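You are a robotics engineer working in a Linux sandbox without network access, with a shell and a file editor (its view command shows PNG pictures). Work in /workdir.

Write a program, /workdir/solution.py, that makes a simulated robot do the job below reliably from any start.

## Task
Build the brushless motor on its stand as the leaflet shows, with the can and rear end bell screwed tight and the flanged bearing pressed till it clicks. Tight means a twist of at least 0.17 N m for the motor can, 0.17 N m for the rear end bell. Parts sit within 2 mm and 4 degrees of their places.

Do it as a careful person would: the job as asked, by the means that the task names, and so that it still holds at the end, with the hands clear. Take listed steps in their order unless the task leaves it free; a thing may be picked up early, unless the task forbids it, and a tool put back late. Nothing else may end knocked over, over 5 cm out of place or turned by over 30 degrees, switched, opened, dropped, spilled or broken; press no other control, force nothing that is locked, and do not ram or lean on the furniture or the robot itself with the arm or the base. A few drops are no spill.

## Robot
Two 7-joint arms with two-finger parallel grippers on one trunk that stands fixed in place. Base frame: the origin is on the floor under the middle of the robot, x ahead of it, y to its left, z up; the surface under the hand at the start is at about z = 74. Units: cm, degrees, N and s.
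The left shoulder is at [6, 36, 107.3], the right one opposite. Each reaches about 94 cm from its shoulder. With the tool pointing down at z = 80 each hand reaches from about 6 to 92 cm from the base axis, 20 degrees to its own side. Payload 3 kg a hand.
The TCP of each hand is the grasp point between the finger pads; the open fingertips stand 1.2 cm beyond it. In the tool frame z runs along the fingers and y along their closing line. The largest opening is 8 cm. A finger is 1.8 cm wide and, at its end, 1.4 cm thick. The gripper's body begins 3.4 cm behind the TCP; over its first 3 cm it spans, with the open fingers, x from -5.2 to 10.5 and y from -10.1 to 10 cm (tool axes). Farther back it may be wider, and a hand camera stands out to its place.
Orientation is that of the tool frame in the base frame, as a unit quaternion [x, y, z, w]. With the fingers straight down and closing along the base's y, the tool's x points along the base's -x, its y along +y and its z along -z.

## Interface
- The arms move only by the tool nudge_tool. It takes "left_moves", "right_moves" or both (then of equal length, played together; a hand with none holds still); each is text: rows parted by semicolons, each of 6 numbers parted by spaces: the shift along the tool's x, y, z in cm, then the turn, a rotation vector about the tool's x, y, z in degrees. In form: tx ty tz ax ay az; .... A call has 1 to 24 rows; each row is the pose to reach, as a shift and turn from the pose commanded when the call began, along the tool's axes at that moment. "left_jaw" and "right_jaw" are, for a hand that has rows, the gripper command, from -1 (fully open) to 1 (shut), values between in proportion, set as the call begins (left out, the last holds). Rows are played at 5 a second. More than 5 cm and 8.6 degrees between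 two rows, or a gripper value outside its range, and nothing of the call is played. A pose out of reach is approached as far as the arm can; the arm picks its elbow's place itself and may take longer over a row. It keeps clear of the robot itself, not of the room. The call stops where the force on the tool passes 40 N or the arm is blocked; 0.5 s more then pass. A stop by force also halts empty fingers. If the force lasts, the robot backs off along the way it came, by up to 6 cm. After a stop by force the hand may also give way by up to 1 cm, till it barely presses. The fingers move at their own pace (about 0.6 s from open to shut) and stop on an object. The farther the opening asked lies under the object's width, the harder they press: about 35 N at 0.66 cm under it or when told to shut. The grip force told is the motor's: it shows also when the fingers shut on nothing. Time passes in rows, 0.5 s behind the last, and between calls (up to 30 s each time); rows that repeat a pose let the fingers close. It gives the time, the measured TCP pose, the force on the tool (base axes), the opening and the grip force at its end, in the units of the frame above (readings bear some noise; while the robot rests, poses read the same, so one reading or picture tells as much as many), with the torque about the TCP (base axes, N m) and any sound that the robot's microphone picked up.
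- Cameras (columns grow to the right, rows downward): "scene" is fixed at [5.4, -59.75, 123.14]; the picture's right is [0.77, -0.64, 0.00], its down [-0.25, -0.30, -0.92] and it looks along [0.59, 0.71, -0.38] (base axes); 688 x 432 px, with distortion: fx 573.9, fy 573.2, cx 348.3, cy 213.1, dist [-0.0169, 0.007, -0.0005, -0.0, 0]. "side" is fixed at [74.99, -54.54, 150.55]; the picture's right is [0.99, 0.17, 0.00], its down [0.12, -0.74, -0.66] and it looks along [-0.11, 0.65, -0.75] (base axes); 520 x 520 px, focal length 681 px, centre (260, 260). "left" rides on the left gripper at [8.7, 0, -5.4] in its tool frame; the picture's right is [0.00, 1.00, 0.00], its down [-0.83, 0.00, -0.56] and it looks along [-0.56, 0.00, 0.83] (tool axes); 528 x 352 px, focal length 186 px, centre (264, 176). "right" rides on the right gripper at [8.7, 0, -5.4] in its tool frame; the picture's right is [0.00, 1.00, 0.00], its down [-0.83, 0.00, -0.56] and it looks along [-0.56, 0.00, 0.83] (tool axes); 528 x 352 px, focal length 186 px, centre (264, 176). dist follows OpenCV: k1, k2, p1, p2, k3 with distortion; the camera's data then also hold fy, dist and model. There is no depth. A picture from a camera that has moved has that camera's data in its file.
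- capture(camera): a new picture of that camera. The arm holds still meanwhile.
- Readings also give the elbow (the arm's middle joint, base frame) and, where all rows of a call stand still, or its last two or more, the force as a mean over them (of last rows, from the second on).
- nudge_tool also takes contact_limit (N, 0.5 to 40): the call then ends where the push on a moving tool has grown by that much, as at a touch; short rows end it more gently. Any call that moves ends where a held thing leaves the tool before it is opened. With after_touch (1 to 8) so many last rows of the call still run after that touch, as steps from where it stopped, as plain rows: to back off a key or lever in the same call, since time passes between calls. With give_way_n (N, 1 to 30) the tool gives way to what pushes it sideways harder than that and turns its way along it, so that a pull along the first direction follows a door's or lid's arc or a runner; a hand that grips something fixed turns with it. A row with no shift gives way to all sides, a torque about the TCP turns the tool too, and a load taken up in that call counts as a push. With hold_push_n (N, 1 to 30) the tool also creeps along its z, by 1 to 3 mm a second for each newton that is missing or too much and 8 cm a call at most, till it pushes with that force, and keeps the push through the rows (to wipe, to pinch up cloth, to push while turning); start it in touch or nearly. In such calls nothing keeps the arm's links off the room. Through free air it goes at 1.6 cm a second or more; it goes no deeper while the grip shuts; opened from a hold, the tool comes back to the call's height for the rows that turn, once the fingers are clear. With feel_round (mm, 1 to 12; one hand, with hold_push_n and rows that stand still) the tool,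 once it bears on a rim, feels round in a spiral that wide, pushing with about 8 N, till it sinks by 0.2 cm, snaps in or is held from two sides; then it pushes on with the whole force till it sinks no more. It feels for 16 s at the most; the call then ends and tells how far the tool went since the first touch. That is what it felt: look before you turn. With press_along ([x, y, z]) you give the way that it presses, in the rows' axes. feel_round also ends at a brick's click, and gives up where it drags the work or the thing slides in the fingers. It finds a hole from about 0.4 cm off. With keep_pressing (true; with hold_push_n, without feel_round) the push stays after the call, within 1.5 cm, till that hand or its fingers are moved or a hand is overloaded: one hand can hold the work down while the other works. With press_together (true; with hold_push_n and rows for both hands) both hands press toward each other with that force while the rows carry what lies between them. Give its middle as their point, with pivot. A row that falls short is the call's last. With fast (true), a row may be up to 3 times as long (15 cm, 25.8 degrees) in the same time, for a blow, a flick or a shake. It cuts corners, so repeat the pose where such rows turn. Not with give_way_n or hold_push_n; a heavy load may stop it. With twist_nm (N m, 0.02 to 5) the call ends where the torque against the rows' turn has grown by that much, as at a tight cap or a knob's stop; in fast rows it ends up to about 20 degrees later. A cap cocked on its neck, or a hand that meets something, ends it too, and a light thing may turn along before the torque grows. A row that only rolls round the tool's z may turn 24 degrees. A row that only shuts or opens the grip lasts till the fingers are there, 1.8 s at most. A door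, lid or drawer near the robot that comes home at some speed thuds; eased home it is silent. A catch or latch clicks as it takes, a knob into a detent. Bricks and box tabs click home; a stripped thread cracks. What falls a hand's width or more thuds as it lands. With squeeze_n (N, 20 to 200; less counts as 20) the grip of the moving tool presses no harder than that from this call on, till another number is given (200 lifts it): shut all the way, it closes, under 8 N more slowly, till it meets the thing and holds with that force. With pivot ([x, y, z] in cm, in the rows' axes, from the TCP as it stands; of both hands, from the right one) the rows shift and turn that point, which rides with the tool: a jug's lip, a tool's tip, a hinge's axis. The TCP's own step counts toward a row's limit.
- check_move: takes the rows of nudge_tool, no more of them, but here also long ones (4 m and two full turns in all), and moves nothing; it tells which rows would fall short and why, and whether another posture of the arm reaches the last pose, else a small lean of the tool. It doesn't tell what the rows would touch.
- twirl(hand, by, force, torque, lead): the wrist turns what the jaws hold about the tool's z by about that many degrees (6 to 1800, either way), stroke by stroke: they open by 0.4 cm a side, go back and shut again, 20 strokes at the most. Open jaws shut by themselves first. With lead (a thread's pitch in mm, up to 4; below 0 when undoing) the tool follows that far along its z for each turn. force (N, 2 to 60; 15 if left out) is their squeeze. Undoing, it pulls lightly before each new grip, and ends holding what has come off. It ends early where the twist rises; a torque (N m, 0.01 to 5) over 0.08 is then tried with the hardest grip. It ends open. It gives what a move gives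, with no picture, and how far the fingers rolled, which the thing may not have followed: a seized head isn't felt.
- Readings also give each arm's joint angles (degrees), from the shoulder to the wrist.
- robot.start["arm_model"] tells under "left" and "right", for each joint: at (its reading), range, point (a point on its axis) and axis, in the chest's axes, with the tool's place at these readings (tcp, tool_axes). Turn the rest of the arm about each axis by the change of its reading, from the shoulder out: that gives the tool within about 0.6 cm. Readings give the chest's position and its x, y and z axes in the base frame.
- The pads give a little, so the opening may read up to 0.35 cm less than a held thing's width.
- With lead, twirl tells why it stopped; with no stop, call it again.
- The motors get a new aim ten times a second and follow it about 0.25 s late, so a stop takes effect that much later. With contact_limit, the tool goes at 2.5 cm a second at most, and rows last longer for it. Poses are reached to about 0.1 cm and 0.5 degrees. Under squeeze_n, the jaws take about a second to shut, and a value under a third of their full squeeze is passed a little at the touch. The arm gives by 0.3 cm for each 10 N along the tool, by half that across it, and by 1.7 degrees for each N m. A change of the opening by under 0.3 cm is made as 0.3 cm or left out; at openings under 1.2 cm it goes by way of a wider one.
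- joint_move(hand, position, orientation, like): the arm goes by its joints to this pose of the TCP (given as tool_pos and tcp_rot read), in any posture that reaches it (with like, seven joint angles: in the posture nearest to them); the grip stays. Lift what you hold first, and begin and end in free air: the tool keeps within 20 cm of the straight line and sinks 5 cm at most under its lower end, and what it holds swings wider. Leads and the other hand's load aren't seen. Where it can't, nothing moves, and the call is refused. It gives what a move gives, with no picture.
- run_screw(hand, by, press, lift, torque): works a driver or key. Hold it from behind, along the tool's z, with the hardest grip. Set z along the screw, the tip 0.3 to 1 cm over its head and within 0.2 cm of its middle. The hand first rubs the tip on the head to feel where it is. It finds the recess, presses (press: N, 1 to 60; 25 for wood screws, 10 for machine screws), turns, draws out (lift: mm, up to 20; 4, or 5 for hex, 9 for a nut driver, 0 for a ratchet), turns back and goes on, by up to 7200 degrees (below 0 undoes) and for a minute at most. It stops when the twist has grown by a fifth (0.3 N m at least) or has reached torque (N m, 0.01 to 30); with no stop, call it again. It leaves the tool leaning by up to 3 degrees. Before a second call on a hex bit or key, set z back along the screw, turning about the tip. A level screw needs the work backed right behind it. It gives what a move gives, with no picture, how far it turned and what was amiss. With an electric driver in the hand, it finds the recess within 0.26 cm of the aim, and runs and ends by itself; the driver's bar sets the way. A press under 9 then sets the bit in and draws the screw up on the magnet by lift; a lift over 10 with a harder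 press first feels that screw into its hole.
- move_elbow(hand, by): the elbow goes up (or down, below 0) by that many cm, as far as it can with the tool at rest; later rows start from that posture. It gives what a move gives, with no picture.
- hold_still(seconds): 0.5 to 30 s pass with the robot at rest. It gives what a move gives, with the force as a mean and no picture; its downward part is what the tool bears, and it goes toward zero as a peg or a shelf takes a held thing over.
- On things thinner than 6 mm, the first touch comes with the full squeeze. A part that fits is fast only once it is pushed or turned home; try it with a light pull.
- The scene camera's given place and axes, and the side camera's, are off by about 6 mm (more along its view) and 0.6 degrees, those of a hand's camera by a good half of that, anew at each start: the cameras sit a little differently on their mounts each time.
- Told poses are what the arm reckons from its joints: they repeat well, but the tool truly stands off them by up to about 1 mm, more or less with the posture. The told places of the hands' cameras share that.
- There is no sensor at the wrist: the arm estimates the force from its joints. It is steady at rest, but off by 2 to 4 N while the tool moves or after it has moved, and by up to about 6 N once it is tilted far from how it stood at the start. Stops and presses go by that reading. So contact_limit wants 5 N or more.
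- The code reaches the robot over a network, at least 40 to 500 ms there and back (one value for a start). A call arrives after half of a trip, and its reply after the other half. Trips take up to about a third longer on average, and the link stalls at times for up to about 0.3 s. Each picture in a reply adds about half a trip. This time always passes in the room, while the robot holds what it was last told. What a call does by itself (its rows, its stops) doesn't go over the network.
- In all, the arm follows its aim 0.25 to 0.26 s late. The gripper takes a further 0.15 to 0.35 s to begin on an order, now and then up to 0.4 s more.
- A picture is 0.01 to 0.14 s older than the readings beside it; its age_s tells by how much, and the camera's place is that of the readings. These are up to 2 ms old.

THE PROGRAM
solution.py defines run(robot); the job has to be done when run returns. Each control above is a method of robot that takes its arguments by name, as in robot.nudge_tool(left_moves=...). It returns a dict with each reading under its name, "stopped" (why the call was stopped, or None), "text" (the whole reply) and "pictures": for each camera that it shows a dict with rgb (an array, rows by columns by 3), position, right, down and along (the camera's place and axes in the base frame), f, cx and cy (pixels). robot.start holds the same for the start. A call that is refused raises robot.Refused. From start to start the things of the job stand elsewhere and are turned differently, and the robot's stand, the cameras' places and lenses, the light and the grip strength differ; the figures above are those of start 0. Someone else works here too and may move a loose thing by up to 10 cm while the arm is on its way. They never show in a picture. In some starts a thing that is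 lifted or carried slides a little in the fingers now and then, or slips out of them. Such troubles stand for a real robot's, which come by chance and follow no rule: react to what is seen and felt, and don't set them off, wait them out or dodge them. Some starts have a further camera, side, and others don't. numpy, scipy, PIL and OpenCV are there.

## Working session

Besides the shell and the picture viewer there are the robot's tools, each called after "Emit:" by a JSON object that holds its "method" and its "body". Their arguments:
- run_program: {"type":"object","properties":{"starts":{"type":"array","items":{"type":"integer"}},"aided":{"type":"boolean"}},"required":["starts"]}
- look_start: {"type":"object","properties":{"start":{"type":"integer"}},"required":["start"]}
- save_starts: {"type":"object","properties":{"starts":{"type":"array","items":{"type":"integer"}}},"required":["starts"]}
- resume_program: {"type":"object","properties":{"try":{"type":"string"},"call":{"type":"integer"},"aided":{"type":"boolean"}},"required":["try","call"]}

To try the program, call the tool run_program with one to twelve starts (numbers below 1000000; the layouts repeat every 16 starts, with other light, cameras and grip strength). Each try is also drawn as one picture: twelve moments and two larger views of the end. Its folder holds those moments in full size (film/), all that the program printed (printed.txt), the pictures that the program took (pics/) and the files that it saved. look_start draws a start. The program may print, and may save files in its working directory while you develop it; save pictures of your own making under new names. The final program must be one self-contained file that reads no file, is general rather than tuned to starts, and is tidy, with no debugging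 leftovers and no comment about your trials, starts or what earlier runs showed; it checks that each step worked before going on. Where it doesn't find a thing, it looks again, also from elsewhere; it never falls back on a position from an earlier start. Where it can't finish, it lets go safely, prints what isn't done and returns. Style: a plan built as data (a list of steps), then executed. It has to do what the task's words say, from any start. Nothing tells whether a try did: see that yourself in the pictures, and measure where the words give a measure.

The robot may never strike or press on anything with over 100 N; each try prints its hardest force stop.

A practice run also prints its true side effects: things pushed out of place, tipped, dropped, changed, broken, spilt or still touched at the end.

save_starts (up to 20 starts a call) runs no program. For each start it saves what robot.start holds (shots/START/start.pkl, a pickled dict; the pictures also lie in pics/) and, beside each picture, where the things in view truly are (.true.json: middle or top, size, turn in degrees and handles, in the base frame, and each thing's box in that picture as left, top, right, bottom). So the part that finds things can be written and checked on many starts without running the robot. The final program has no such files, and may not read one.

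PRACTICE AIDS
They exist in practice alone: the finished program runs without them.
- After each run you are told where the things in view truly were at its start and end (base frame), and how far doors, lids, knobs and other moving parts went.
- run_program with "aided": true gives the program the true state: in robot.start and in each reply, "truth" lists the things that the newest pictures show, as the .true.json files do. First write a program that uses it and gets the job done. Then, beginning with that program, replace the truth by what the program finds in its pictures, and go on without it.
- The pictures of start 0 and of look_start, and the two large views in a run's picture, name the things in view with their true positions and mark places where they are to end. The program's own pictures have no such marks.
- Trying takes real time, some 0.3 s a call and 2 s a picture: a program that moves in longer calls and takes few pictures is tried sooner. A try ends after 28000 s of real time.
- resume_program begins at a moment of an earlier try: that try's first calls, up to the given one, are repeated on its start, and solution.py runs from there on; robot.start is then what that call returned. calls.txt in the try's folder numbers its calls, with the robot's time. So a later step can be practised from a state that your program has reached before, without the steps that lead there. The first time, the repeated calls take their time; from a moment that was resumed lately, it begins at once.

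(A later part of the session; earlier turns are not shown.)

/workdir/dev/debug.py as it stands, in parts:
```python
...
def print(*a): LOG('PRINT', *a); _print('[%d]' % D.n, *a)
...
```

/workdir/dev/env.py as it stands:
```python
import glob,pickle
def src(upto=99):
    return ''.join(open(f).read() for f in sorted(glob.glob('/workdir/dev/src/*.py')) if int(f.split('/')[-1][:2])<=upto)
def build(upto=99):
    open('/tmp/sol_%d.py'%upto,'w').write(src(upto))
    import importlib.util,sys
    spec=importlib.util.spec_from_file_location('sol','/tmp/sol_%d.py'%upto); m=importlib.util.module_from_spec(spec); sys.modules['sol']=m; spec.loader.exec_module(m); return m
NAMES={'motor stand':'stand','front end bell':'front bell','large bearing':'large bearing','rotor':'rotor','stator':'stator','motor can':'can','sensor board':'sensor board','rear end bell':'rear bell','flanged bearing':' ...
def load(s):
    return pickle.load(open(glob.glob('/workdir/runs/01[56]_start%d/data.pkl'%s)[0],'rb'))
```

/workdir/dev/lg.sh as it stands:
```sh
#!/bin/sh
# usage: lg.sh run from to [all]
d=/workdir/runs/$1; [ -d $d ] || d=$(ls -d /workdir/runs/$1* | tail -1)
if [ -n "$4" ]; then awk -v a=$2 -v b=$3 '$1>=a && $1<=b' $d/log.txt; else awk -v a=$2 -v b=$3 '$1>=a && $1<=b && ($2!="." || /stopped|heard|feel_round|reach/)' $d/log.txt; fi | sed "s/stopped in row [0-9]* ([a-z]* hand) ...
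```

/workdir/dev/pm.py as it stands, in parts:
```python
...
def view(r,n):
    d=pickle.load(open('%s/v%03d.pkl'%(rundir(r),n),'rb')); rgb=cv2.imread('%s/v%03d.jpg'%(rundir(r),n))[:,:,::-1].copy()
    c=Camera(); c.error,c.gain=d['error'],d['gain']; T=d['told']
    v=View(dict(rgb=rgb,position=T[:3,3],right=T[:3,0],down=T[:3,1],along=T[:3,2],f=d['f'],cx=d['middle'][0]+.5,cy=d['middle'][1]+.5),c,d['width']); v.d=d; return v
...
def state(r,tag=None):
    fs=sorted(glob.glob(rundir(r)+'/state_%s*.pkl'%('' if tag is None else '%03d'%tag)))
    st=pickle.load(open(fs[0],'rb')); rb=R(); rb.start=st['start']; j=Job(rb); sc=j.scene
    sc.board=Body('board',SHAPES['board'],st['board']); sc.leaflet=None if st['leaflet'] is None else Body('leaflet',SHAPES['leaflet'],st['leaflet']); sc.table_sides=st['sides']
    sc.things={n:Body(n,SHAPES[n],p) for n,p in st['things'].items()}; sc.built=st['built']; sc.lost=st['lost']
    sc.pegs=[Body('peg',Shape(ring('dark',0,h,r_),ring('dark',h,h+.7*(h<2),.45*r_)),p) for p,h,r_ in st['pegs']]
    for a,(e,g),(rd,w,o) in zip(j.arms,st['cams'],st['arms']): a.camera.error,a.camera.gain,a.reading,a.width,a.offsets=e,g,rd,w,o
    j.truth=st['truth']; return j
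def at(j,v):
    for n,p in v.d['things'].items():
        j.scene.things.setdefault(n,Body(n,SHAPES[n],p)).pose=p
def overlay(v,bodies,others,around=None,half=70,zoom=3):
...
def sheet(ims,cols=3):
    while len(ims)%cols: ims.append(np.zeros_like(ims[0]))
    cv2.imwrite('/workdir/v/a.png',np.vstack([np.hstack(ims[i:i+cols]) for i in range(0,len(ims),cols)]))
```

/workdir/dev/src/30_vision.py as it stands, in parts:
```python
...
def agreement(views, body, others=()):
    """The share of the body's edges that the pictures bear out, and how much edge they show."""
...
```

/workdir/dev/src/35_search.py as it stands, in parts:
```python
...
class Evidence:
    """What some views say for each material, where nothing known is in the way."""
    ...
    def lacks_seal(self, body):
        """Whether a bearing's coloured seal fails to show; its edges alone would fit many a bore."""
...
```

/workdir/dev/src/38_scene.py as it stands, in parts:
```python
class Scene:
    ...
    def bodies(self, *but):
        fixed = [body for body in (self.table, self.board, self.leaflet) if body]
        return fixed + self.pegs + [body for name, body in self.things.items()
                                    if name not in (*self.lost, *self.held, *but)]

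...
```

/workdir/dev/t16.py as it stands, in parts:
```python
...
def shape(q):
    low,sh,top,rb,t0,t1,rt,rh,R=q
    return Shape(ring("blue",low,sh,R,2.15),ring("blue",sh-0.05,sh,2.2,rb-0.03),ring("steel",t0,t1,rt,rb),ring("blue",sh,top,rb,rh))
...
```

```bash
cd /workdir; ls shots | head -30; python -c "
import cv2,glob
ims=[]
for s in (0,2,4):
    f=glob.glob('shots/%d/pics/*scene.png'%s)
    print(f)
    im=cv2.imread(f[0]); print(im.shape)
im=cv2.imread('runs/039_start38/film/'+sorted(__import__('os').listdir('runs/039_start38/film'))[0]); print(im.shape, sorted(__import__('os').listdir('runs/039_start38/film')))
h,w=im.shape[:2]
c=im[int(h*.25):int(h*.85),int(w*.62):]
cv2.imwrite('v/a.png',cv2.resize(c,None,fx=4,fy=4,interpolation=cv2.INTER_CUBIC))
"; cat dev/pm.py
```

```text
0
1
10
11
12
13
14
15
2
3
4
5
6
7
8
9
['shots/0/pics/000_scene.png']
(432, 688, 3)
['shots/2/pics/000_scene.png']
(432, 688, 3)
['shots/4/pics/000_scene.png']
(432, 688, 3)
(400, 640, 3) ['00_0s.png', '01_27s.png', '02_84s.png', '03_107s.png', '04_137s.png', '05_173s.png', '06_246s.png', '07_308s.png', '08_384s.png', '09_475s.png', '10_623s.png', '11_749s.png']
"""post-mortem helpers"""
from env import *
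S=build(89); globals().update({k:v for k,v in vars(S).items() if k[:2]!="__"})
import sys,time,os
np.set_printoptions(precision=2,suppress=True,linewidth=200)
def rundir(r): return '/workdir/runs/'+r if os.path.isdir('/workdir/runs/'+r) else sorted(glob.glob('/workdir/runs/%s*'%r))[-1]
def view(r,n):
    d=pickle.load(open('%s/v%03d.pkl'%(rundir(r),n),'rb')); rgb=cv2.imread('%s/v%03d.jpg'%(rundir(r),n))[:,:,::-1].copy()
    c=Camera(); c.error,c.gain=d['error'],d['gain']; T=d['told']
    v=View(dict(rgb=rgb,position=T[:3,3],right=T[:3,0],down=T[:3,1],along=T[:3,2],f=d['f'],cx=d['middle'][0]+.5,cy=d['middle'][1]+.5),c,d['width']); v.d=d; return v
class R: pass
def state(r,tag=None):
    fs=sorted(glob.glob(rundir(r)+'/state_%s*.pkl'%('' if tag is None else '%03d'%tag)))
    st=pickle.load(open(fs[0],'rb')); rb=R(); rb.start=st['start']; j=Job(rb); sc=j.scene
    sc.board=Body('board',SHAPES['board'],st['board']); sc.leaflet=None if st['leaflet'] is None else Body('leaflet',SHAPES['leaflet'],st['leaflet']); sc.table_sides=st['sides']
    sc.things={n:Body(n,SHAPES[n],p) for n,p in st['things'].items()}; sc.built=st['built']; sc.lost=st['lost']
    sc.pegs=[Body('peg',Shape(ring('dark',0,h,r_),ring('dark',h,h+.7*(h<2),.45*r_)),p) for p,h,r_ in st['pegs']]
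    for a,(e,g),(rd,w,o) in zip(j.arms,st['cams'],st['arms']): a.camera.error,a.camera.gain,a.reading,a.width,a.offsets=e,g,rd,w,o
    j.truth=st['truth']; return j
def at(j,v):
    for n,p in v.d['things'].items():
        j.scene.things.setdefault(n,Body(n,SHAPES[n],p)).pose=p
def overlay(v,bodies,others,around=None,half=70,zoom=3):
    c=v.project(around if around is not None else bodies[0].centre)[0].round().astype(int) if bodies or around is not None else np.array([264,176])
    x0,y0=np.clip(c-half,0,v.size-2*half)
    im=cv2.resize(v.rgb[y0:y0+2*half,x0:x0+2*half,::-1].copy(),None,fx=zoom,fy=zoom,interpolation=cv2.INTER_CUBIC)
    for b in bodies:
        pts,_,off,ln,cl=v.edge_offsets(b,others,2)
        for p,o,k in zip(v.project(pts)[0] if len(pts) else [],off,cl):
            q=((p-(x0,y0)+.5)*zoom).astype(int); cv2.circle(im,tuple(int(x) for x in q),1,(0,255,0) if abs(o)<1 and k>.3 else (0,0,255),-1)
    return im
def sheet(ims,cols=3):
    while len(ims)%cols: ims.append(np.zeros_like(ims[0]))
    cv2.imwrite('/workdir/v/a.png',np.vstack([np.hstack(ims[i:i+cols]) for i in range(0,len(ims),cols)]))
```

View /workdir/v/a.png

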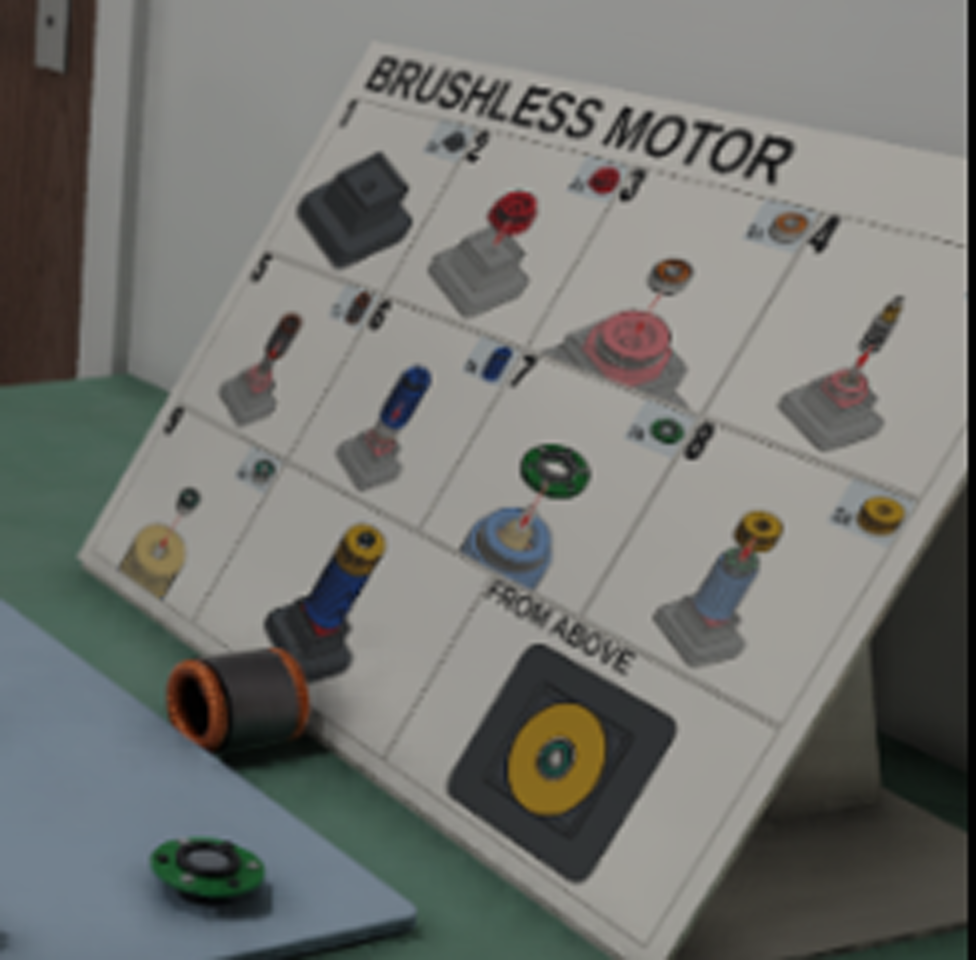

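```bash
cd /workdir/dev; cat t36.py; python t36.py 2>&1 | tail -50 | cut -c1-200
```

```text
import sys,glob,re
for d in sorted(glob.glob('/workdir/runs/0[23]*')):
    try: L=open(d+'/log.txt').read().splitlines()
    except Exception: continue
    for i,l in enumerate(L):
        if 'slipped out' in l and 'injected' not in l:
            pk=[x for x in L[:i] if 'PICK' in x][-1]; rows=[x for x in L[:i] if ' . ' in x]; k=max(j for j,x in enumerate(rows) if 'squeeze' in x)
            f=lambda x: re.search(r'\} \[(.*?)\].* w (\S+) t (\S+)',x).groups()
            print(d[14:],l.split()[0],' '.join(pk.split()[2:-4])[:42],'| grip',f(rows[k]),'| calls',len(rows)-1-k,'at',f(rows[-1]))
024_start3 33 front bell left pitch 0 lean 0 to | grip ('58.99, 2.56, 77.02', '4.0', '94.4') | calls 2 at ('59.11, -0.53, 84.85', '0.85', '97.8')
024_start3 59 front bell right pitch 0 lean 0 to | grip ('58.98, 1.17, 77.02', '4.06', '156.2') | calls 2 at ('59.17, -2.05, 84.76', '1.85', '159.4')
025_start11 79 rotor left pitch 0 lean 0 to [67.2 | grip ('62.92, 4.41, 82.0', '2.25', '176.1') | calls 1 at ('62.92, 4.44, 86.07', '0.0', '178.5')
025_start11 106 rotor right pitch 0 lean 0 to [67.2 | grip ('62.89, 4.53, 82.01', '2.25', '242.5') | calls 1 at ('62.82, 4.52, 85.28', '1.01', '243.9')
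025_start11 261 sensor board right pitch 0 lean 0 to | grip ('72.98, -21.78, 77.37', '2.18', '584.6') | calls 3 at ('67.35, -3.39, 89.49', '1.22', '592.7')
025_start12 269 sensor board left pitch 15 lean 15 to | grip ('72.39, -12.01, 77.52', '2.16', '479.2') | calls 1 at ('72.4, -12.04, 79.12', '0.3', '480.1')
025_start5 249 sensor board right pitch 15 lean 15 to | grip ('78.84, -9.34, 77.49', '2.16', '542.2') | calls 1 at ('78.82, -9.33, 79.21', '0.0', '543.7')
025_start5 276 sensor board right pitch 15 lean 15 to | grip ('78.77, -9.38, 77.51', '2.16', '613.1') | calls 1 at ('78.77, -9.41, 79.15', '0.83', '614.4')
028_start13 200 sensor board left pitch 0 lean 0 to | grip ('76.0, -0.8, 76.91', '3.83', '438.1') | calls 1 at ('76.0, -0.78, 78.36', '3.2', '439.1')
028_start15 36 front bell left pitch 0 lean 0 to [59.45 | grip ('75.45, 11.15, 77.13', '4.02', '97.5') | calls 2 at ('72.76, 9.04, 84.85', '1.63', '100.7')
028_start8 56 front bell left pitch 30 lean 17 to | grip ('80.77, 8.0, 77.31', '3.95', '100.5') | calls 15 at ('69.76, 5.07, 99.94', '3.23', '138.3')
029_start17 72 rotor right pitch 0 lean 0 to | grip ('45.46, 3.11, 82.01', '2.24', '153.8') | calls 1 at ('45.44, 3.09, 86.41', '0.68', '155.3')
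029_start23 127 rotor right pitch 0 lean 0 to | grip ('66.67, 7.71, 81.96', '2.24', '262.0') | calls 1 at ('66.69, 7.74, 86.38', '0.0', '263.6')
029_start23 341 rear bell right pitch 0 lean 0 to | grip ('67.62, -2.25, 76.45', '4.94', '647.7') | calls 1 at ('67.62, -2.25, 78.48', '3.66', '649.3')
031_start27 34 front bell left pitch 0 lean 17 to | grip ('57.53, 16.69, 76.9', '4.03', '91.3') | calls 2 at ('59.1, 13.35, 90.8', '0.88', '95.2')
034_start3 365 flanged bearing right pitch 0 lean 0 to | grip ('68.43, -7.08, 77.06', '1.79', '751.0') | calls 1 at ('68.4, -7.06, 79.66', '1.21', '752.5')
035_start6 130 stator right pitch 60 lean 31 to [ | grip ('69.98, -9.85, 77.52', '4.03', '295.1') | calls 2 at ('59.78, -13.0, 86.49', '0.0', '300.4')
035_start8 34 front bell left pitch 30 lean 17 to | grip ('80.65, 7.97, 77.25', '3.97', '99.6') | calls 2 at ('64.46, 0.18, 85.24', '1.3', '103.8')
036_start7 52 front bell right pitch 0 lean 0 to | grip ('60.49, -3.75, 77.22', '3.98', '139.9') | calls 2 at ('75.89, -8.4, 84.93', '1.6', '144.3')
037_start9 159 can right pitch 0 lean 0 to | grip ('68.52, -1.09, 80.05', '4.93', '315.7') | calls 1 at ('68.49, -1.07, 82.09', '4.07', '317.3')
038_start15 35 front bell left pitch 0 lean 0 to [59.44 | grip ('75.51, 11.25, 77.14', '4.02', '99.7') | calls 1 at ('75.44, 11.26, 79.19', '3.52', '101.3')
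038_start15 66 front bell left pitch 0 lean 0 to [59.44 | grip ('75.32, 11.06, 77.17', '4.02', '173.0') | calls 1 at ('75.27, 11.08, 79.15', '3.52', '174.3')
038_start16 64 front bell right pitch 0 lean 0 to [48.16 | grip ('55.47, 0.98, 77.03', '4.03', '161.5') | calls 2 at ('53.45, -0.74, 84.84', '0.59', '164.5')
038_start16 383 sensor board right pitch 0 lean 0 to | grip ('67.76, -12.23, 76.79', '3.84', '756.1') | calls 2 at ('53.67, -7.55, 91.78', '2.67', '760.1')
038_start16 420 sensor board right pitch 45 lean 45 to [61 | grip ('54.21, -8.86, 76.21', '3.84', '838.1') | calls 2 at ('62.0, -0.2, 79.57', '2.69', '841.1')
038_start18 66 front bell left pitch 30 lean 16 to | grip ('81.99, 17.37, 77.16', '3.95', '175.9') | calls 2 at ('79.63, 15.21, 85.14', '0.0', '179.6')
038_start18 93 front bell left pitch 30 lean 17 to | grip ('82.26, 17.2, 77.13', '3.95', '245.4') | calls 3 at ('68.76, 5.31, 85.05', '3.18', '254.3')
039_start28 71 rotor left pitch 0 lean 0 to | grip ('64.7, 15.23, 82.02', '2.23', '133.9') | calls 1 at ('64.6, 15.24, 86.33', '0.7', '135.4')
039_start28 119 stator left pitch 0 lean 0 to | grip ('58.52, 22.1, 78.96', '3.99', '221.3') | calls 2 at ('67.64, 17.46, 94.8', '2.17', '225.1')
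039_start28 294 sensor board left pitch 15 lean 15 to | grip ('72.12, -12.02, 76.89', '3.85', '528.2') | calls 2 at ('75.99, 1.3, 91.84', '1.48', '532.3')
039_start30 315 flanged bearing right pitch 0 lean 0 to | grip ('61.4, -18.13, 76.91', '1.79', '662.1') | calls 2 at ('56.74, 0.61, 92.19', '0.0', '667.0')
039_start37 33 front bell left pitch 0 lean 0 to | grip ('64.69, 9.69, 77.06', '4.05', '93.7') | calls 2 at ('64.8, 9.68, 84.67', '0.0', '96.6')
039_start38 125 can right pitch 90 lean 0 to [ 56.14 | grip ('58.99, 4.86, 77.27', '4.93', '254.5') | calls 2 at ('58.88, 3.07, 85.7', '0.32', '257.6')
039_start38 153 can left pitch 0 lean 0 to | grip ('54.68, 5.44, 80.07', '4.93', '314.1') | calls 1 at ('54.63, 5.39, 82.07', '4.06', '315.5')
```

```bash
cd /workdir/dev; grep -n "INJECTED\|PRINT" ../runs/038_start12/log.txt | cut -c1-160; echo; grep -n "INJECTED\|PRINT" ../runs/038_start16/log.txt | cut -c1-160; echo;  grep -n "INJECTED\|PRINT" ../runs/038_start19/log.txt | cut -c1-160
```

```text
43:36 INJECTED front bell [78.97 11.59 83.36]
44:36 PRINT Trouble: the front bell slipped out of the fingers (injected)
142:114 PRINT Trouble: the stator is not where it was
194:159 INJECTED can [60.42  4.89 80.67]
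195:159 PRINT Trouble: the can slipped out of the fingers (injected)
327:281 INJECTED sensor board [75.18 -1.56 90.89]
328:281 PRINT Trouble: the sensor board slipped out of the fingers (injected)
465:405 INJECTED flanged bearing [78.77 11.45 90.96]
466:405 PRINT Trouble: the flanged bearing slipped out of the fingers (injected)
493:432 PRINT Trouble: the fingers did not close on the flanged bearing
505:439 PRINT Trouble: the flanged bearing is not where it was
518:451 PRINT Trouble: there is no way to take the flanged bearing
537:473 PRINT Trouble: there is no way to take the flanged bearing
551:488 PRINT Trouble: there is no way to take the flanged bearing
561:497 PRINT Trouble: there is no way to take the flanged bearing
571:506 PRINT Trouble: there is no way to take the flanged bearing
576:508 PRINT Not done: put in the flanged bearing; press the flanged bearing till it clicks; take the hands away

41:34 INJECTED front bell [52.09 -1.91 83.33]
42:34 PRINT Trouble: the front bell slipped out of the fingers (injected)
72:64 PRINT Trouble: the front bell slipped out of the fingers
90:79 PRINT Trouble: the front bell is not where it was
151:131 INJECTED large bearing [63.23 16.82 86.95]
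152:131 PRINT Trouble: the large bearing slipped out of the fingers (injected)
240:207 INJECTED stator [67.33  4.04 92.98]
241:207 PRINT Trouble: the stator slipped out of the fingers (injected)
432:383 PRINT Trouble: the sensor board slipped out of the fingers
456:405 PRINT Trouble: the fingers did not close on the sensor board
475:420 PRINT Trouble: the sensor board slipped out of the fingers
529:466 INJECTED rear bell [74.67 16.02 91.44]
530:466 PRINT Trouble: the rear bell slipped out of the fingers (injected)
643:572 INJECTED flanged bearing [47.93 -5.5  91.05]
644:572 PRINT Trouble: the flanged bearing slipped out of the fingers (injected)
676:613 PRINT Trouble: the flanged bearing is nowhere in sight
713:662 PRINT Trouble: the flanged bearing is nowhere in sight
741:699 PRINT Trouble: the flanged bearing is nowhere in sight
772:740 PRINT Trouble: the flanged bearing is nowhere in sight
803:781 PRINT Trouble: the flanged bearing is nowhere in sight
841:831 PRINT Trouble: the flanged bearing is nowhere in sight
868:867 PRINT Trouble: the flanged bearing is nowhere in sight
873:869 PRINT Not done: put in the flanged bearing; press the flanged bearing till it clicks; take the hands away

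88:69 INJECTED rotor [67.27 16.64 88.98]
89:69 PRINT Trouble: the rotor slipped out of the fingers (injected)
119:99 PRINT Trouble: the fingers did not close on the rotor
138:114 PRINT Trouble: the fingers did not close on the rotor
154:126 PRINT Trouble: the fingers did not close on the rotor
220:181 INJECTED stator [63.23 15.46 92.9 ]
221:181 PRINT Trouble: the stator slipped out of the fingers (injected)
373:317 INJECTED sensor board [77.97 -6.86 90.84]
374:317 PRINT Trouble: the sensor board slipped out of the fingers (injected)
428:363 INJECTED rear bell [77.54 -8.9  91.47]
429:363 PRINT Trouble: the rear bell slipped out of the fingers (injected)
606:527 PRINT The motor is built.
```

```bash
cd /workdir/dev; W=190 sh lg.sh 039_start34 40 56 all; echo; W=190 sh lg.sh 039_start35 44 56 all; echo; W=190 sh lg.sh 039_start34 345 380 
```

```text
40 . l rows 3 {} [64.05, 1.27, 81.95] f [0.2, -0.4, -1.5] mz 0.01 w 4.0  
41 . l rows 5 {} [64.08, 1.29, 84.97] f [-0.2, -1.2, 0.1] mz 0.1 w 4.0  
42 motor True stand est [64.06 1.3 76.7 ] tilt 0.0 [0.52/183]
42 load front bell est [64.11 1.28 83.31] tilt 1.1 hold [0.56 0.03 1.58] [0.93/168]
43 . l rows 6 {cl: 6} [63.96, 1.26, 82.01] f [-0.7, -0.2, -0.4] mz 0.06 w 4.0  
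44 motor True stand est [64.09 1.31 76.71] tilt 0.0 [0.19/109]
44 load front bell est [64.03 1.33 80.41] tilt 0.4 hold [0.6 0. 1.51] [0.94/167]
45 . l rows 2 {cl: 6} [64.01, 1.17, 81.32] f [0.5, 0.5, -0.3] mz 0.01 w 4.0  
46 . l rows 2 {} [64.01, 1.33, 81.31] f [0.8, 0.2, -0.3] mz -0.14 w 4.0  
47 . l rows 2 {} [64.09, 1.27, 81.3] f [0.1, -0.6, -1.0] mz -0.12 w 4.0  
48 . l rows 2 {} [64.02, 1.19, 81.37] f [0.8, -0.5, -0.4] mz -0.15 w 4.0  
49 . l rows 6 {cl: 6} [64.03, 1.25, 80.88] f [-1.0, 0.7, -1.0] mz 0.14 w 4.0  TOUCH; 
50 . l rows 3 {hold_push_n: 7, feel_round: 3} [63.97, 1.24, 80.47] f [1.7, -0.5, 1.3] mz 0.1 w 4.0  the left tool went since the first touch: [-0.05, -0.01, -0.24] | it sank and bears again,
51 . l rows 2 {cl: 6} [63.98, 1.23, 80.45] f [1.0, -0.3, 0.3] mz 0.03 w 4.0  TOUCH; 
51 LEFT front bell 0.05
52 . l rows 1 {left_jaw: -0.49} [63.98, 1.23, 80.45] f [0.6, 0.0, 0.7] mz 0.03 w 6.0  
53 . l rows 6 {} [64.62, 2.62, 86.24] f [0.2, -0.1, -0.5] mz -0.07 w 6.0  
54 motor True stand est [64.09 1.31 76.7 ] tilt 0.0 [0.29/120]
54 SEATED True front bell est [64.09 1.31 78.8 ] tilt 0.0 [0.70/205] None
54 ===== put_in large bearing cpu 35
54 PICK large bearing left pitch 0 lean 0 to [64.09 1.31 80.05] True
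55 . l rows 24 {left_jaw: 0.0} [74.62, 25.59, 82.97] f [0.6, 0.4, 0.7] mz 0.12 w 4.0  
56 sight True large bearing est [74.57 25.45 75.74] tilt 0.0 [0.77/264]

44 motor True stand est [59.64 -8. 76.71] tilt 0.0 [0.55/178]
44 load front bell est [59.71 -8.05 83.41] tilt 1.2 hold [-0.01 -0.01 1.44] [0.91/169]
45 . l rows 7 {cl: 6} [59.49, -7.96, 81.81] f [-1.2, 0.7, 1.5] mz -0.06 w 4.03  
46 motor True stand est [59.66 -8. 76.7 ] tilt 0.0 [0.16/92]
46 load front bell est [59.66 -7.94 80.42] tilt 0.7 hold [0.03 0.02 1.41] [0.92/168]
47 . l rows 2 {cl: 6} [59.55, -8.04, 81.06] f [-1.9, 0.7, 0.7] mz -0.15 w 4.03  
48 . l rows 2 {} [59.41, -8.02, 81.05] f [-1.5, 1.1, 0.0] mz -0.16 w 4.03  
49 . l rows 2 {} [59.55, -8.03, 81.04] f [-1.6, 1.2, 0.2] mz -0.14 w 4.03  
50 . l rows 2 {} [59.38, -8.02, 81.08] f [-1.2, 0.7, 0.2] mz -0.13 w 4.03  
51 . l rows 6 {cl: 6} [59.51, -8.03, 80.71] f [-1.4, 1.4, 0.6] mz -0.06 w 4.03  TOUCH; 
52 . l rows 3 {hold_push_n: 7, feel_round: 3} [59.47, -8.01, 80.23] f [0.0, 0.6, 0.9] mz -0.01 w 4.03  the left tool went since the first touch: [-0.04, 0.01, -0.44] | it sank and bears agai
53 . l rows 2 {cl: 6} [59.47, -8.02, 80.22] f [-0.8, 1.3, 1.2] mz -0.01 w 4.03  TOUCH; 
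53 LEFT front bell 0.03
54 . l rows 1 {left_jaw: -0.49} [59.47, -8.02, 80.22] f [-0.9, 1.2, 0.7] mz -0.01 w 6.01  
55 . l rows 6 {} [59.42, -8.02, 86.27] f [-0.9, 1.2, 0.0] mz -0.11 w 6.01  
56 motor True stand est [59.66 -8. 76.7 ] tilt 0.0 [0.41/119]
56 SEATED True front bell est [59.66 -8. 78.8 ] tilt 0.0 [0.69/246] None
56 ===== put_in large bearing cpu 34
56 PICK large bearing left pitch 0 lean 0 to [59.66 -8. 80.05] True

347 motor True rear bell est [64.14 1.45 85.45] tilt 0.0 [0.78/91, 0.57/18, 0.00/0, 0.28/23, 0.00/0, 0.94/29, 0.00/0, 0.97/118]
347 load flanged bearing est [64.17 1.56 91.06] tilt 2.8 hold [ 0. -0. 1.22] [0.57/268]
349 motor True rear bell est [64.14 1.44 85.45] tilt 0.0 [0.80/65, 0.70/17, 0.00/0, 0.42/16, 0.00/0, 0.79/60, 0.00/0, 0.97/100]
349 load flanged bearing est [64.22 1.99 87.43] tilt 0.5 hold [-0.59 -0.03 1.61] [0.58/255]
352 . r rows 5 {cl: 6} [64.13, 0.77, 88.06] f [-2.8, -0.3, 1.4] mz 0.08 w 1.79  TOUCH; 
352 LEFT flanged bearing -0.05
355 motor True rear bell est [64.12 1.44 85.45] tilt 0.0 [0.85/65, 0.58/15, 0.00/0, 0.00/6, 0.00/0, 0.83/33, 0.00/0, 0.94/114]
355 SEATED False flanged bearing est [64.11 1.19 86.41] tilt 3.2 [0.55/194] None
355 PRINT Trouble: the flanged bearing does not sit right
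355 ===== recover cpu 90
355 ===== put_in flanged bearing cpu 90
358 motor True rear bell est [64.14 1.35 85.53] tilt 0.0 [0.50/64, 0.40/16, 0.00/0, 0.11/9, 0.00/0, 1.00/25, 0.00/0, 0.98/107]
364 motor True rear bell est [64.13 1.33 85.53] tilt 0.0 [0.73/94, 0.00/15, 0.00/0, 0.07/10, 0.00/0, 1.00/26, 0.00/0, 1.00/114]
370 motor True rear bell est [64.16 1.33 85.51] tilt 0.0 [0.50/94, 0.29/22, 0.00/0, 0.09/11, 0.00/0, 1.00/26, 0.00/0, 1.00/112]
370 SEATED True flanged bearing est [64.16 1.33 86.56] tilt 0.0 [0.83/201] None
370 ===== press flanged bearing cpu 92
372 motor True flanged bearing est [64.12 1.34 86.64] tilt 0.0 [0.48/64, 0.80/16, 0.00/0, 0.00/0, 0.00/0, 0.91/34, 0.00/0, 1.00/126, 0.91/232]
376 . l rows 5 {cl: 6} [64.26, 1.43, 88.21] f [0.6, -0.1, 0.6] mz 0.13 w 0.0  TOUCH; 
```

```bash
cd /workdir/dev; W=190 sh lg.sh 039_start33 300 330; echo; W=190 sh lg.sh 039_start39 40 75
```

```text
304 ===== put_in flanged bearing cpu 83
304 PICK flanged bearing right pitch 15 lean 15 to [58.18 0.65 87.06] True
307 sight False flanged bearing est [ 46.09 -23.41 75.75] tilt 0.0 [0.39/188]
307 LOST flanged bearing
307 PRINT Trouble: the flanged bearing is not where it was
307 ===== recover cpu 85
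309 ===== put_in flanged bearing cpu 85
326 seek: lost set()
326 PICK flanged bearing right pitch 15 lean 15 to [58.18 0.65 87.06] True
330 sight True flanged bearing est [ 46.03 -23.36 75.75] tilt 0.0 [0.87/226]

41 . r rows 7 {cl: 6} [76.5, -8.51, 78.19] f [0.4, -1.6, -6.6] mz 0.17 w 5.0  TOUCH; 
44 motor True stand est [76.5 -8.51 76.7 ] tilt 0.3 [0.70/176]
44 ===== put_in front bell cpu 27
44 PICK front bell right pitch 0 lean 0 to [76.5 -8.51 79.3 ] True
46 LOST rear bell
46 sight True front bell est [60.58 -3.74 75.63] tilt 0.0 [0.93/259]
48 sight True front bell est [60.56 -3.73 75.63] tilt 0.0 [0.96/222]
50 sight True front bell est [60.56 -3.73 75.64] tilt 0.0 [0.94/213]
54 motor True stand est [76.46 -8.59 76.72] tilt 0.3 [0.69/161]
54 load front bell est [76.44 -8.57 83.45] tilt 0.3 hold [0.04 0.01 1.48] [0.96/155]
56 motor True stand est [76.46 -8.59 76.7 ] tilt 0.3 [0.19/66]
56 load front bell est [76.5 -8.53 80.4 ] tilt 0.4 hold [0.04 0.03 1.51] [0.97/154]
58 . r rows 6 {cl: 6} [76.48, -8.58, 80.52] f [0.0, -0.9, 0.7] mz 0.18 w 4.0  TOUCH; 
58 LEFT front bell 0.21
61 motor True stand est [76.46 -8.59 76.7 ] tilt 0.3 [0.66/114]
61 SEATED True front bell est [76.46 -8.59 78.8 ] tilt 0.0 [0.85/244] None
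61 ===== put_in large bearing cpu 33
```

```bash
cd /workdir/dev; cat > q.py <<'E'
from pm import *
ims=[]
for r,n,name in (('039_start33',307,'flanged bearing'),('039_start33',330,'flanged bearing'),('039_start39',46,'rear bell')):
    j=state(r); v=view(r,n); at(j,v); b=j.scene.things[name]
    print(b.centre, agreement([v],b,j.scene.bodies(name)), Evidence([v]).lacks_seal(b))
    ims.append(overlay(v,[],[],around=b.centre,half=100,zoom=2))
    ims.append(overlay(v,[b],j.scene.bodies(name),half=50,zoom=4))
sheet(ims,2)
E
python q.py
```

```text
[ 46.01 -23.36  75.68] (np.float64(0.2717469019729848), np.float64(188.53967394212478)) True
[ 46.01 -23.33  75.71] (np.float64(0.6165471816624684), np.float64(225.84766467287332)) False
[67.62 -2.38 75.76] (np.float64(0.027261784198048124), np.float64(153.27196927289637)) False
```

View /workdir/v/a.png

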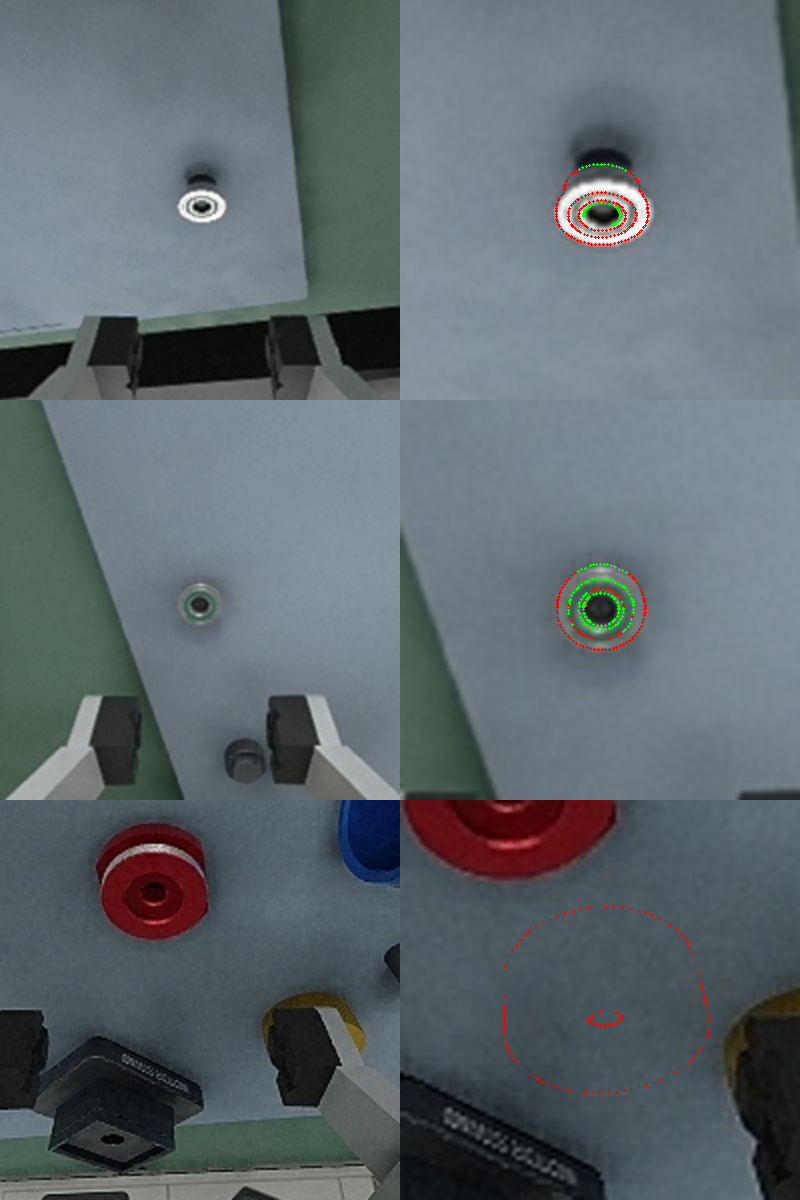

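```bash
cd /workdir/dev; W=190 sh lg.sh 038_start12 405 475; ls ../runs/038_start12/state*
```

```text
405 INJECTED flanged bearing [78.77 11.45 90.96]
405 PRINT Trouble: the flanged bearing slipped out of the fingers (injected)
405 ===== recover cpu 111
405 LOST flanged bearing
405 ===== put_in flanged bearing cpu 111
421 seek: lost set()
421 PICK flanged bearing right pitch 45 lean 45 to [67.69 1.2 75.15] False
423 sight True flanged bearing est [76.01 7.57 76.75] tilt 0.0 ERR [ 0.01 -0.13 0.25] tt 0 [0.80/274]
425 sight True flanged bearing est [76.01 7.59 76.69] tilt 0.0 ERR [ 0.01 -0.11 0.19] tt 0 [0.74/321]
427 sight True flanged bearing est [76.01 7.6 76.61] tilt 0.0 ERR [ 0.01 -0.1 0.11] tt 0 [0.83/408]
432 PRINT Trouble: the fingers did not close on the flanged bearing
432 ===== recover cpu 121
434 ===== put_in flanged bearing cpu 121
434 PICK flanged bearing left pitch 45 lean 45 to [67.69 1.2 75.15] False
439 sight False flanged bearing est [76.01 7.6 76.61] tilt 0.0 ERR [-0.49 0.6 0.91] tt 77 [0.12/274]
439 LOST flanged bearing
439 PRINT Trouble: the flanged bearing is not where it was
439 ===== recover cpu 126
441 ===== put_in flanged bearing cpu 126
451 seek: lost set()
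451 LOST flanged bearing
451 PRINT Trouble: there is no way to take the flanged bearing
451 ===== recover cpu 132
451 ===== put_in flanged bearing cpu 132
460 seek: lost {flanged bearing}
473 seek: lost set()
473 LOST flanged bearing
473 PRINT Trouble: there is no way to take the flanged bearing
473 ===== recover cpu 148
473 ===== put_in flanged bearing cpu 148
../runs/038_start12/state_023.pkl
../runs/038_start12/state_036.pkl
../runs/038_start12/state_114.pkl
../runs/038_start12/state_159.pkl
../runs/038_start12/state_281.pkl
../runs/038_start12/state_405.pkl
../runs/038_start12/state_432.pkl
../runs/038_start12/state_439.pkl
../runs/038_start12/state_451.pkl
../runs/038_start12/state_473.pkl
../runs/038_start12/state_488.pkl
../runs/038_start12/state_497.pkl
../runs/038_start12/state_506.pkl
```

```bash
cd /workdir/dev; W=190 sh lg.sh 038_start19 69 150
```

```text
69 INJECTED rotor [67.27 16.64 88.98]
69 PRINT Trouble: the rotor slipped out of the fingers (injected)
69 ===== recover cpu 44
69 LOST rotor
71 ===== put_in rotor cpu 44
87 seek: lost set()
87 PICK rotor right pitch 90 lean 6 to [68.29 5.7 75.92] False
90 sight True rotor est [65.35 11.22 75.99] tilt 89.2 ERR [ 0.05 0.02 -0.01] tt 90 [0.69/156]
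92 sight True rotor est [65.34 11.22 76.02] tilt 89.5 ERR [0.04 0.02 0.02] tt 90 [0.71/164]
94 sight True rotor est [65.34 11.22 76.03] tilt 89.7 ERR [0.04 0.02 0.03] tt 90 [0.71/150]
99 PRINT Trouble: the fingers did not close on the rotor
99 ===== recover cpu 59
101 ===== put_in rotor cpu 59
101 PICK rotor left pitch 90 lean 6 to [68.29 5.7 75.92] False
105 sight True rotor est [65.78 10.86 75.79] tilt 88.7 ERR [-0.12 -0.14 -0.11] tt 90 [0.60/173]
107 sight True rotor est [65.77 10.87 75.8 ] tilt 88.1 ERR [-0.13 -0.13 -0.1 ] tt 90 [0.57/176]
109 sight True rotor est [65.79 10.89 75.84] tilt 88.1 ERR [-0.11 -0.11 -0.06] tt 90 [0.50/167]
114 PRINT Trouble: the fingers did not close on the rotor
114 ===== recover cpu 71
116 ===== put_in rotor cpu 71
116 PICK rotor left pitch 90 lean 6 to [76.15 18.54 75.92] False
119 sight True rotor est [65.81 10.94 75.91] tilt 89.8 ERR [-0.09 -0.06 0.01] tt 90 [0.72/157]
121 sight True rotor est [65.8 10.9 75.96] tilt 89.7 ERR [-0.1 -0.1 0.06] tt 90 [0.72/163]
123 sight True rotor est [65.8 10.88 75.97] tilt 89.7 ERR [-0.1 -0.12 0.07] tt 90 [0.76/157]
126 PRINT Trouble: the fingers did not close on the rotor
126 ===== recover cpu 78
128 ===== put_in rotor cpu 78
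128 PICK rotor left pitch 105 lean 15 to [76.15 18.54 75.92] False
131 sight True rotor est [65.82 10.89 75.96] tilt 90.1 ERR [-0.08 -0.11 0.06] tt 90 [0.71/128]
133 sight True rotor est [65.82 10.92 75.97] tilt 89.9 ERR [-0.08 -0.08 0.07] tt 90 [0.62/97]
135 sight True rotor est [65.82 10.95 75.97] tilt 89.8 ERR [-0.08 -0.05 0.07] tt 90 [0.66/73]
139 load rotor est [76.11 18.51 80.98] tilt 90.7 ERR [-0.09 -0.09 0.08] tt 90 hold [-3.91 0. 1.53] [0.87/23]
143 . l rows 17 {cl: 6} [76.91, 22.68, 76.5] f [0.7, 2.4, 1.1] mz 0.07 w 0.73  TOUCH; 
146 sight True rotor est [76.12 18.55 75.97] tilt 90.3 ERR [-0.08 -0.05 0.07] tt 90 [0.71/126]
146 PICK rotor left pitch 60 lean 30 to [59.37 -8.13 82.19] True
148 sight True rotor est [76.09 18.47 75.94] tilt 88.6 ERR [-0.11 -0.13 0.04] tt 90 [0.68/168]
150 sight True rotor est [76.07 18.46 75.85] tilt 88.5 ERR [-0.13 -0.14 -0.05] tt 90 [0.67/174]
```

```bash
cd /workdir/dev; W=200 sh lg.sh 038_start19 94 99 all | grep ' \. ';W=200 sh lg.sh 038_start19 109 114 all | grep ' \. '; W=200 sh lg.sh 038_start19 123 126 all | grep ' \. '; W=200 sh lg.sh 038_start12 427 432 all | grep ' \. '
cat > q.py <<'E'
from pm import *
ims=[]
for r,n,name in (('038_start19',94,'rotor'),('038_start19',109,'rotor'),('038_start19',123,'rotor'),('038_start12',423,'flanged bearing'),('038_start12',427,'flanged bearing'),('038_start12',439,'flanged bearing')):
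    j=state(r); v=view(r,n); at(j,v); b=j.scene.things[name]
    ims.append(overlay(v,[b],j.scene.bodies(name),half=110,zoom=2))
sheet(ims,3)
E
python q.py
```

```text
95 . r rows 2 {} [63.75, 6.85, 76.53] f [-0.4, 1.9, 1.7] mz 0.03 w 2.61  
96 . r rows 2 {} [63.76, 6.84, 76.54] f [-0.5, 1.8, 1.8] mz 0.03 w 2.61  
97 . r rows 2 {} [63.83, 6.9, 76.67] f [0.9, 1.6, 1.5] mz 0.01 w 2.61  
98 . r rows 1 {squeeze_n: 30, right_jaw: 1} [63.83, 6.9, 76.67] f [1.1, 1.6, 1.5] mz 0.02 w 1.52  
99 . r rows 1 {right_jaw: 0.36} [63.83, 6.9, 76.67] f [1.0, 1.6, 1.5] mz 0.01 w 2.54  
110 . l rows 2 {} [64.42, 6.56, 76.62] f [0.8, -0.1, 5.1] mz 0.07 w 2.57  
111 . l rows 2 {} [64.43, 6.56, 76.61] f [-0.1, 0.4, 6.7] mz 0.09 w 2.57  
112 . l rows 2 {} [64.41, 6.56, 76.6] f [1.1, 0.3, 7.6] mz 0.04 w 2.57  
113 . l rows 1 {squeeze_n: 30, left_jaw: 1} [64.35, 6.59, 76.51] f [0.6, -0.5, 5.5] mz 0.16 w 1.55  
114 . l rows 1 {left_jaw: 0.36} [64.37, 6.56, 76.63] f [1.3, 0.7, 2.4] mz 0.06 w 2.54  
124 . l rows 2 {} [64.27, 6.59, 76.78] f [0.7, 1.1, 0.5] mz 0.06 w 2.51  
125 . l rows 1 {squeeze_n: 30, left_jaw: 1} [64.27, 6.59, 76.76] f [0.5, 1.2, 0.8] mz 0.03 w 1.52  
126 . l rows 1 {left_jaw: 0.36} [64.27, 6.59, 76.76] f [0.6, 1.2, 0.8] mz 0.04 w 2.54  
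428 . r rows 2 {} [75.93, 7.04, 78.11] f [-1.5, 1.6, 1.5] mz -0.29 w 3.72  
429 . r rows 2 {} [75.89, 6.92, 78.05] f [-1.7, 2.2, 1.7] mz -0.39 w 3.72  
430 . r rows 2 {} [75.84, 7.01, 78.06] f [-0.9, 1.6, 1.4] mz -0.31 w 3.72  
431 . r rows 1 {squeeze_n: 20, right_jaw: 1} [75.81, 6.88, 78.29] f [-4.9, -0.1, 7.6] mz -0.3 w 0.0  
432 . r rows 1 {right_jaw: 0.07} [75.77, 6.84, 78.28] f [-1.2, 3.5, 1.4] mz -0.29 w 3.71  
```

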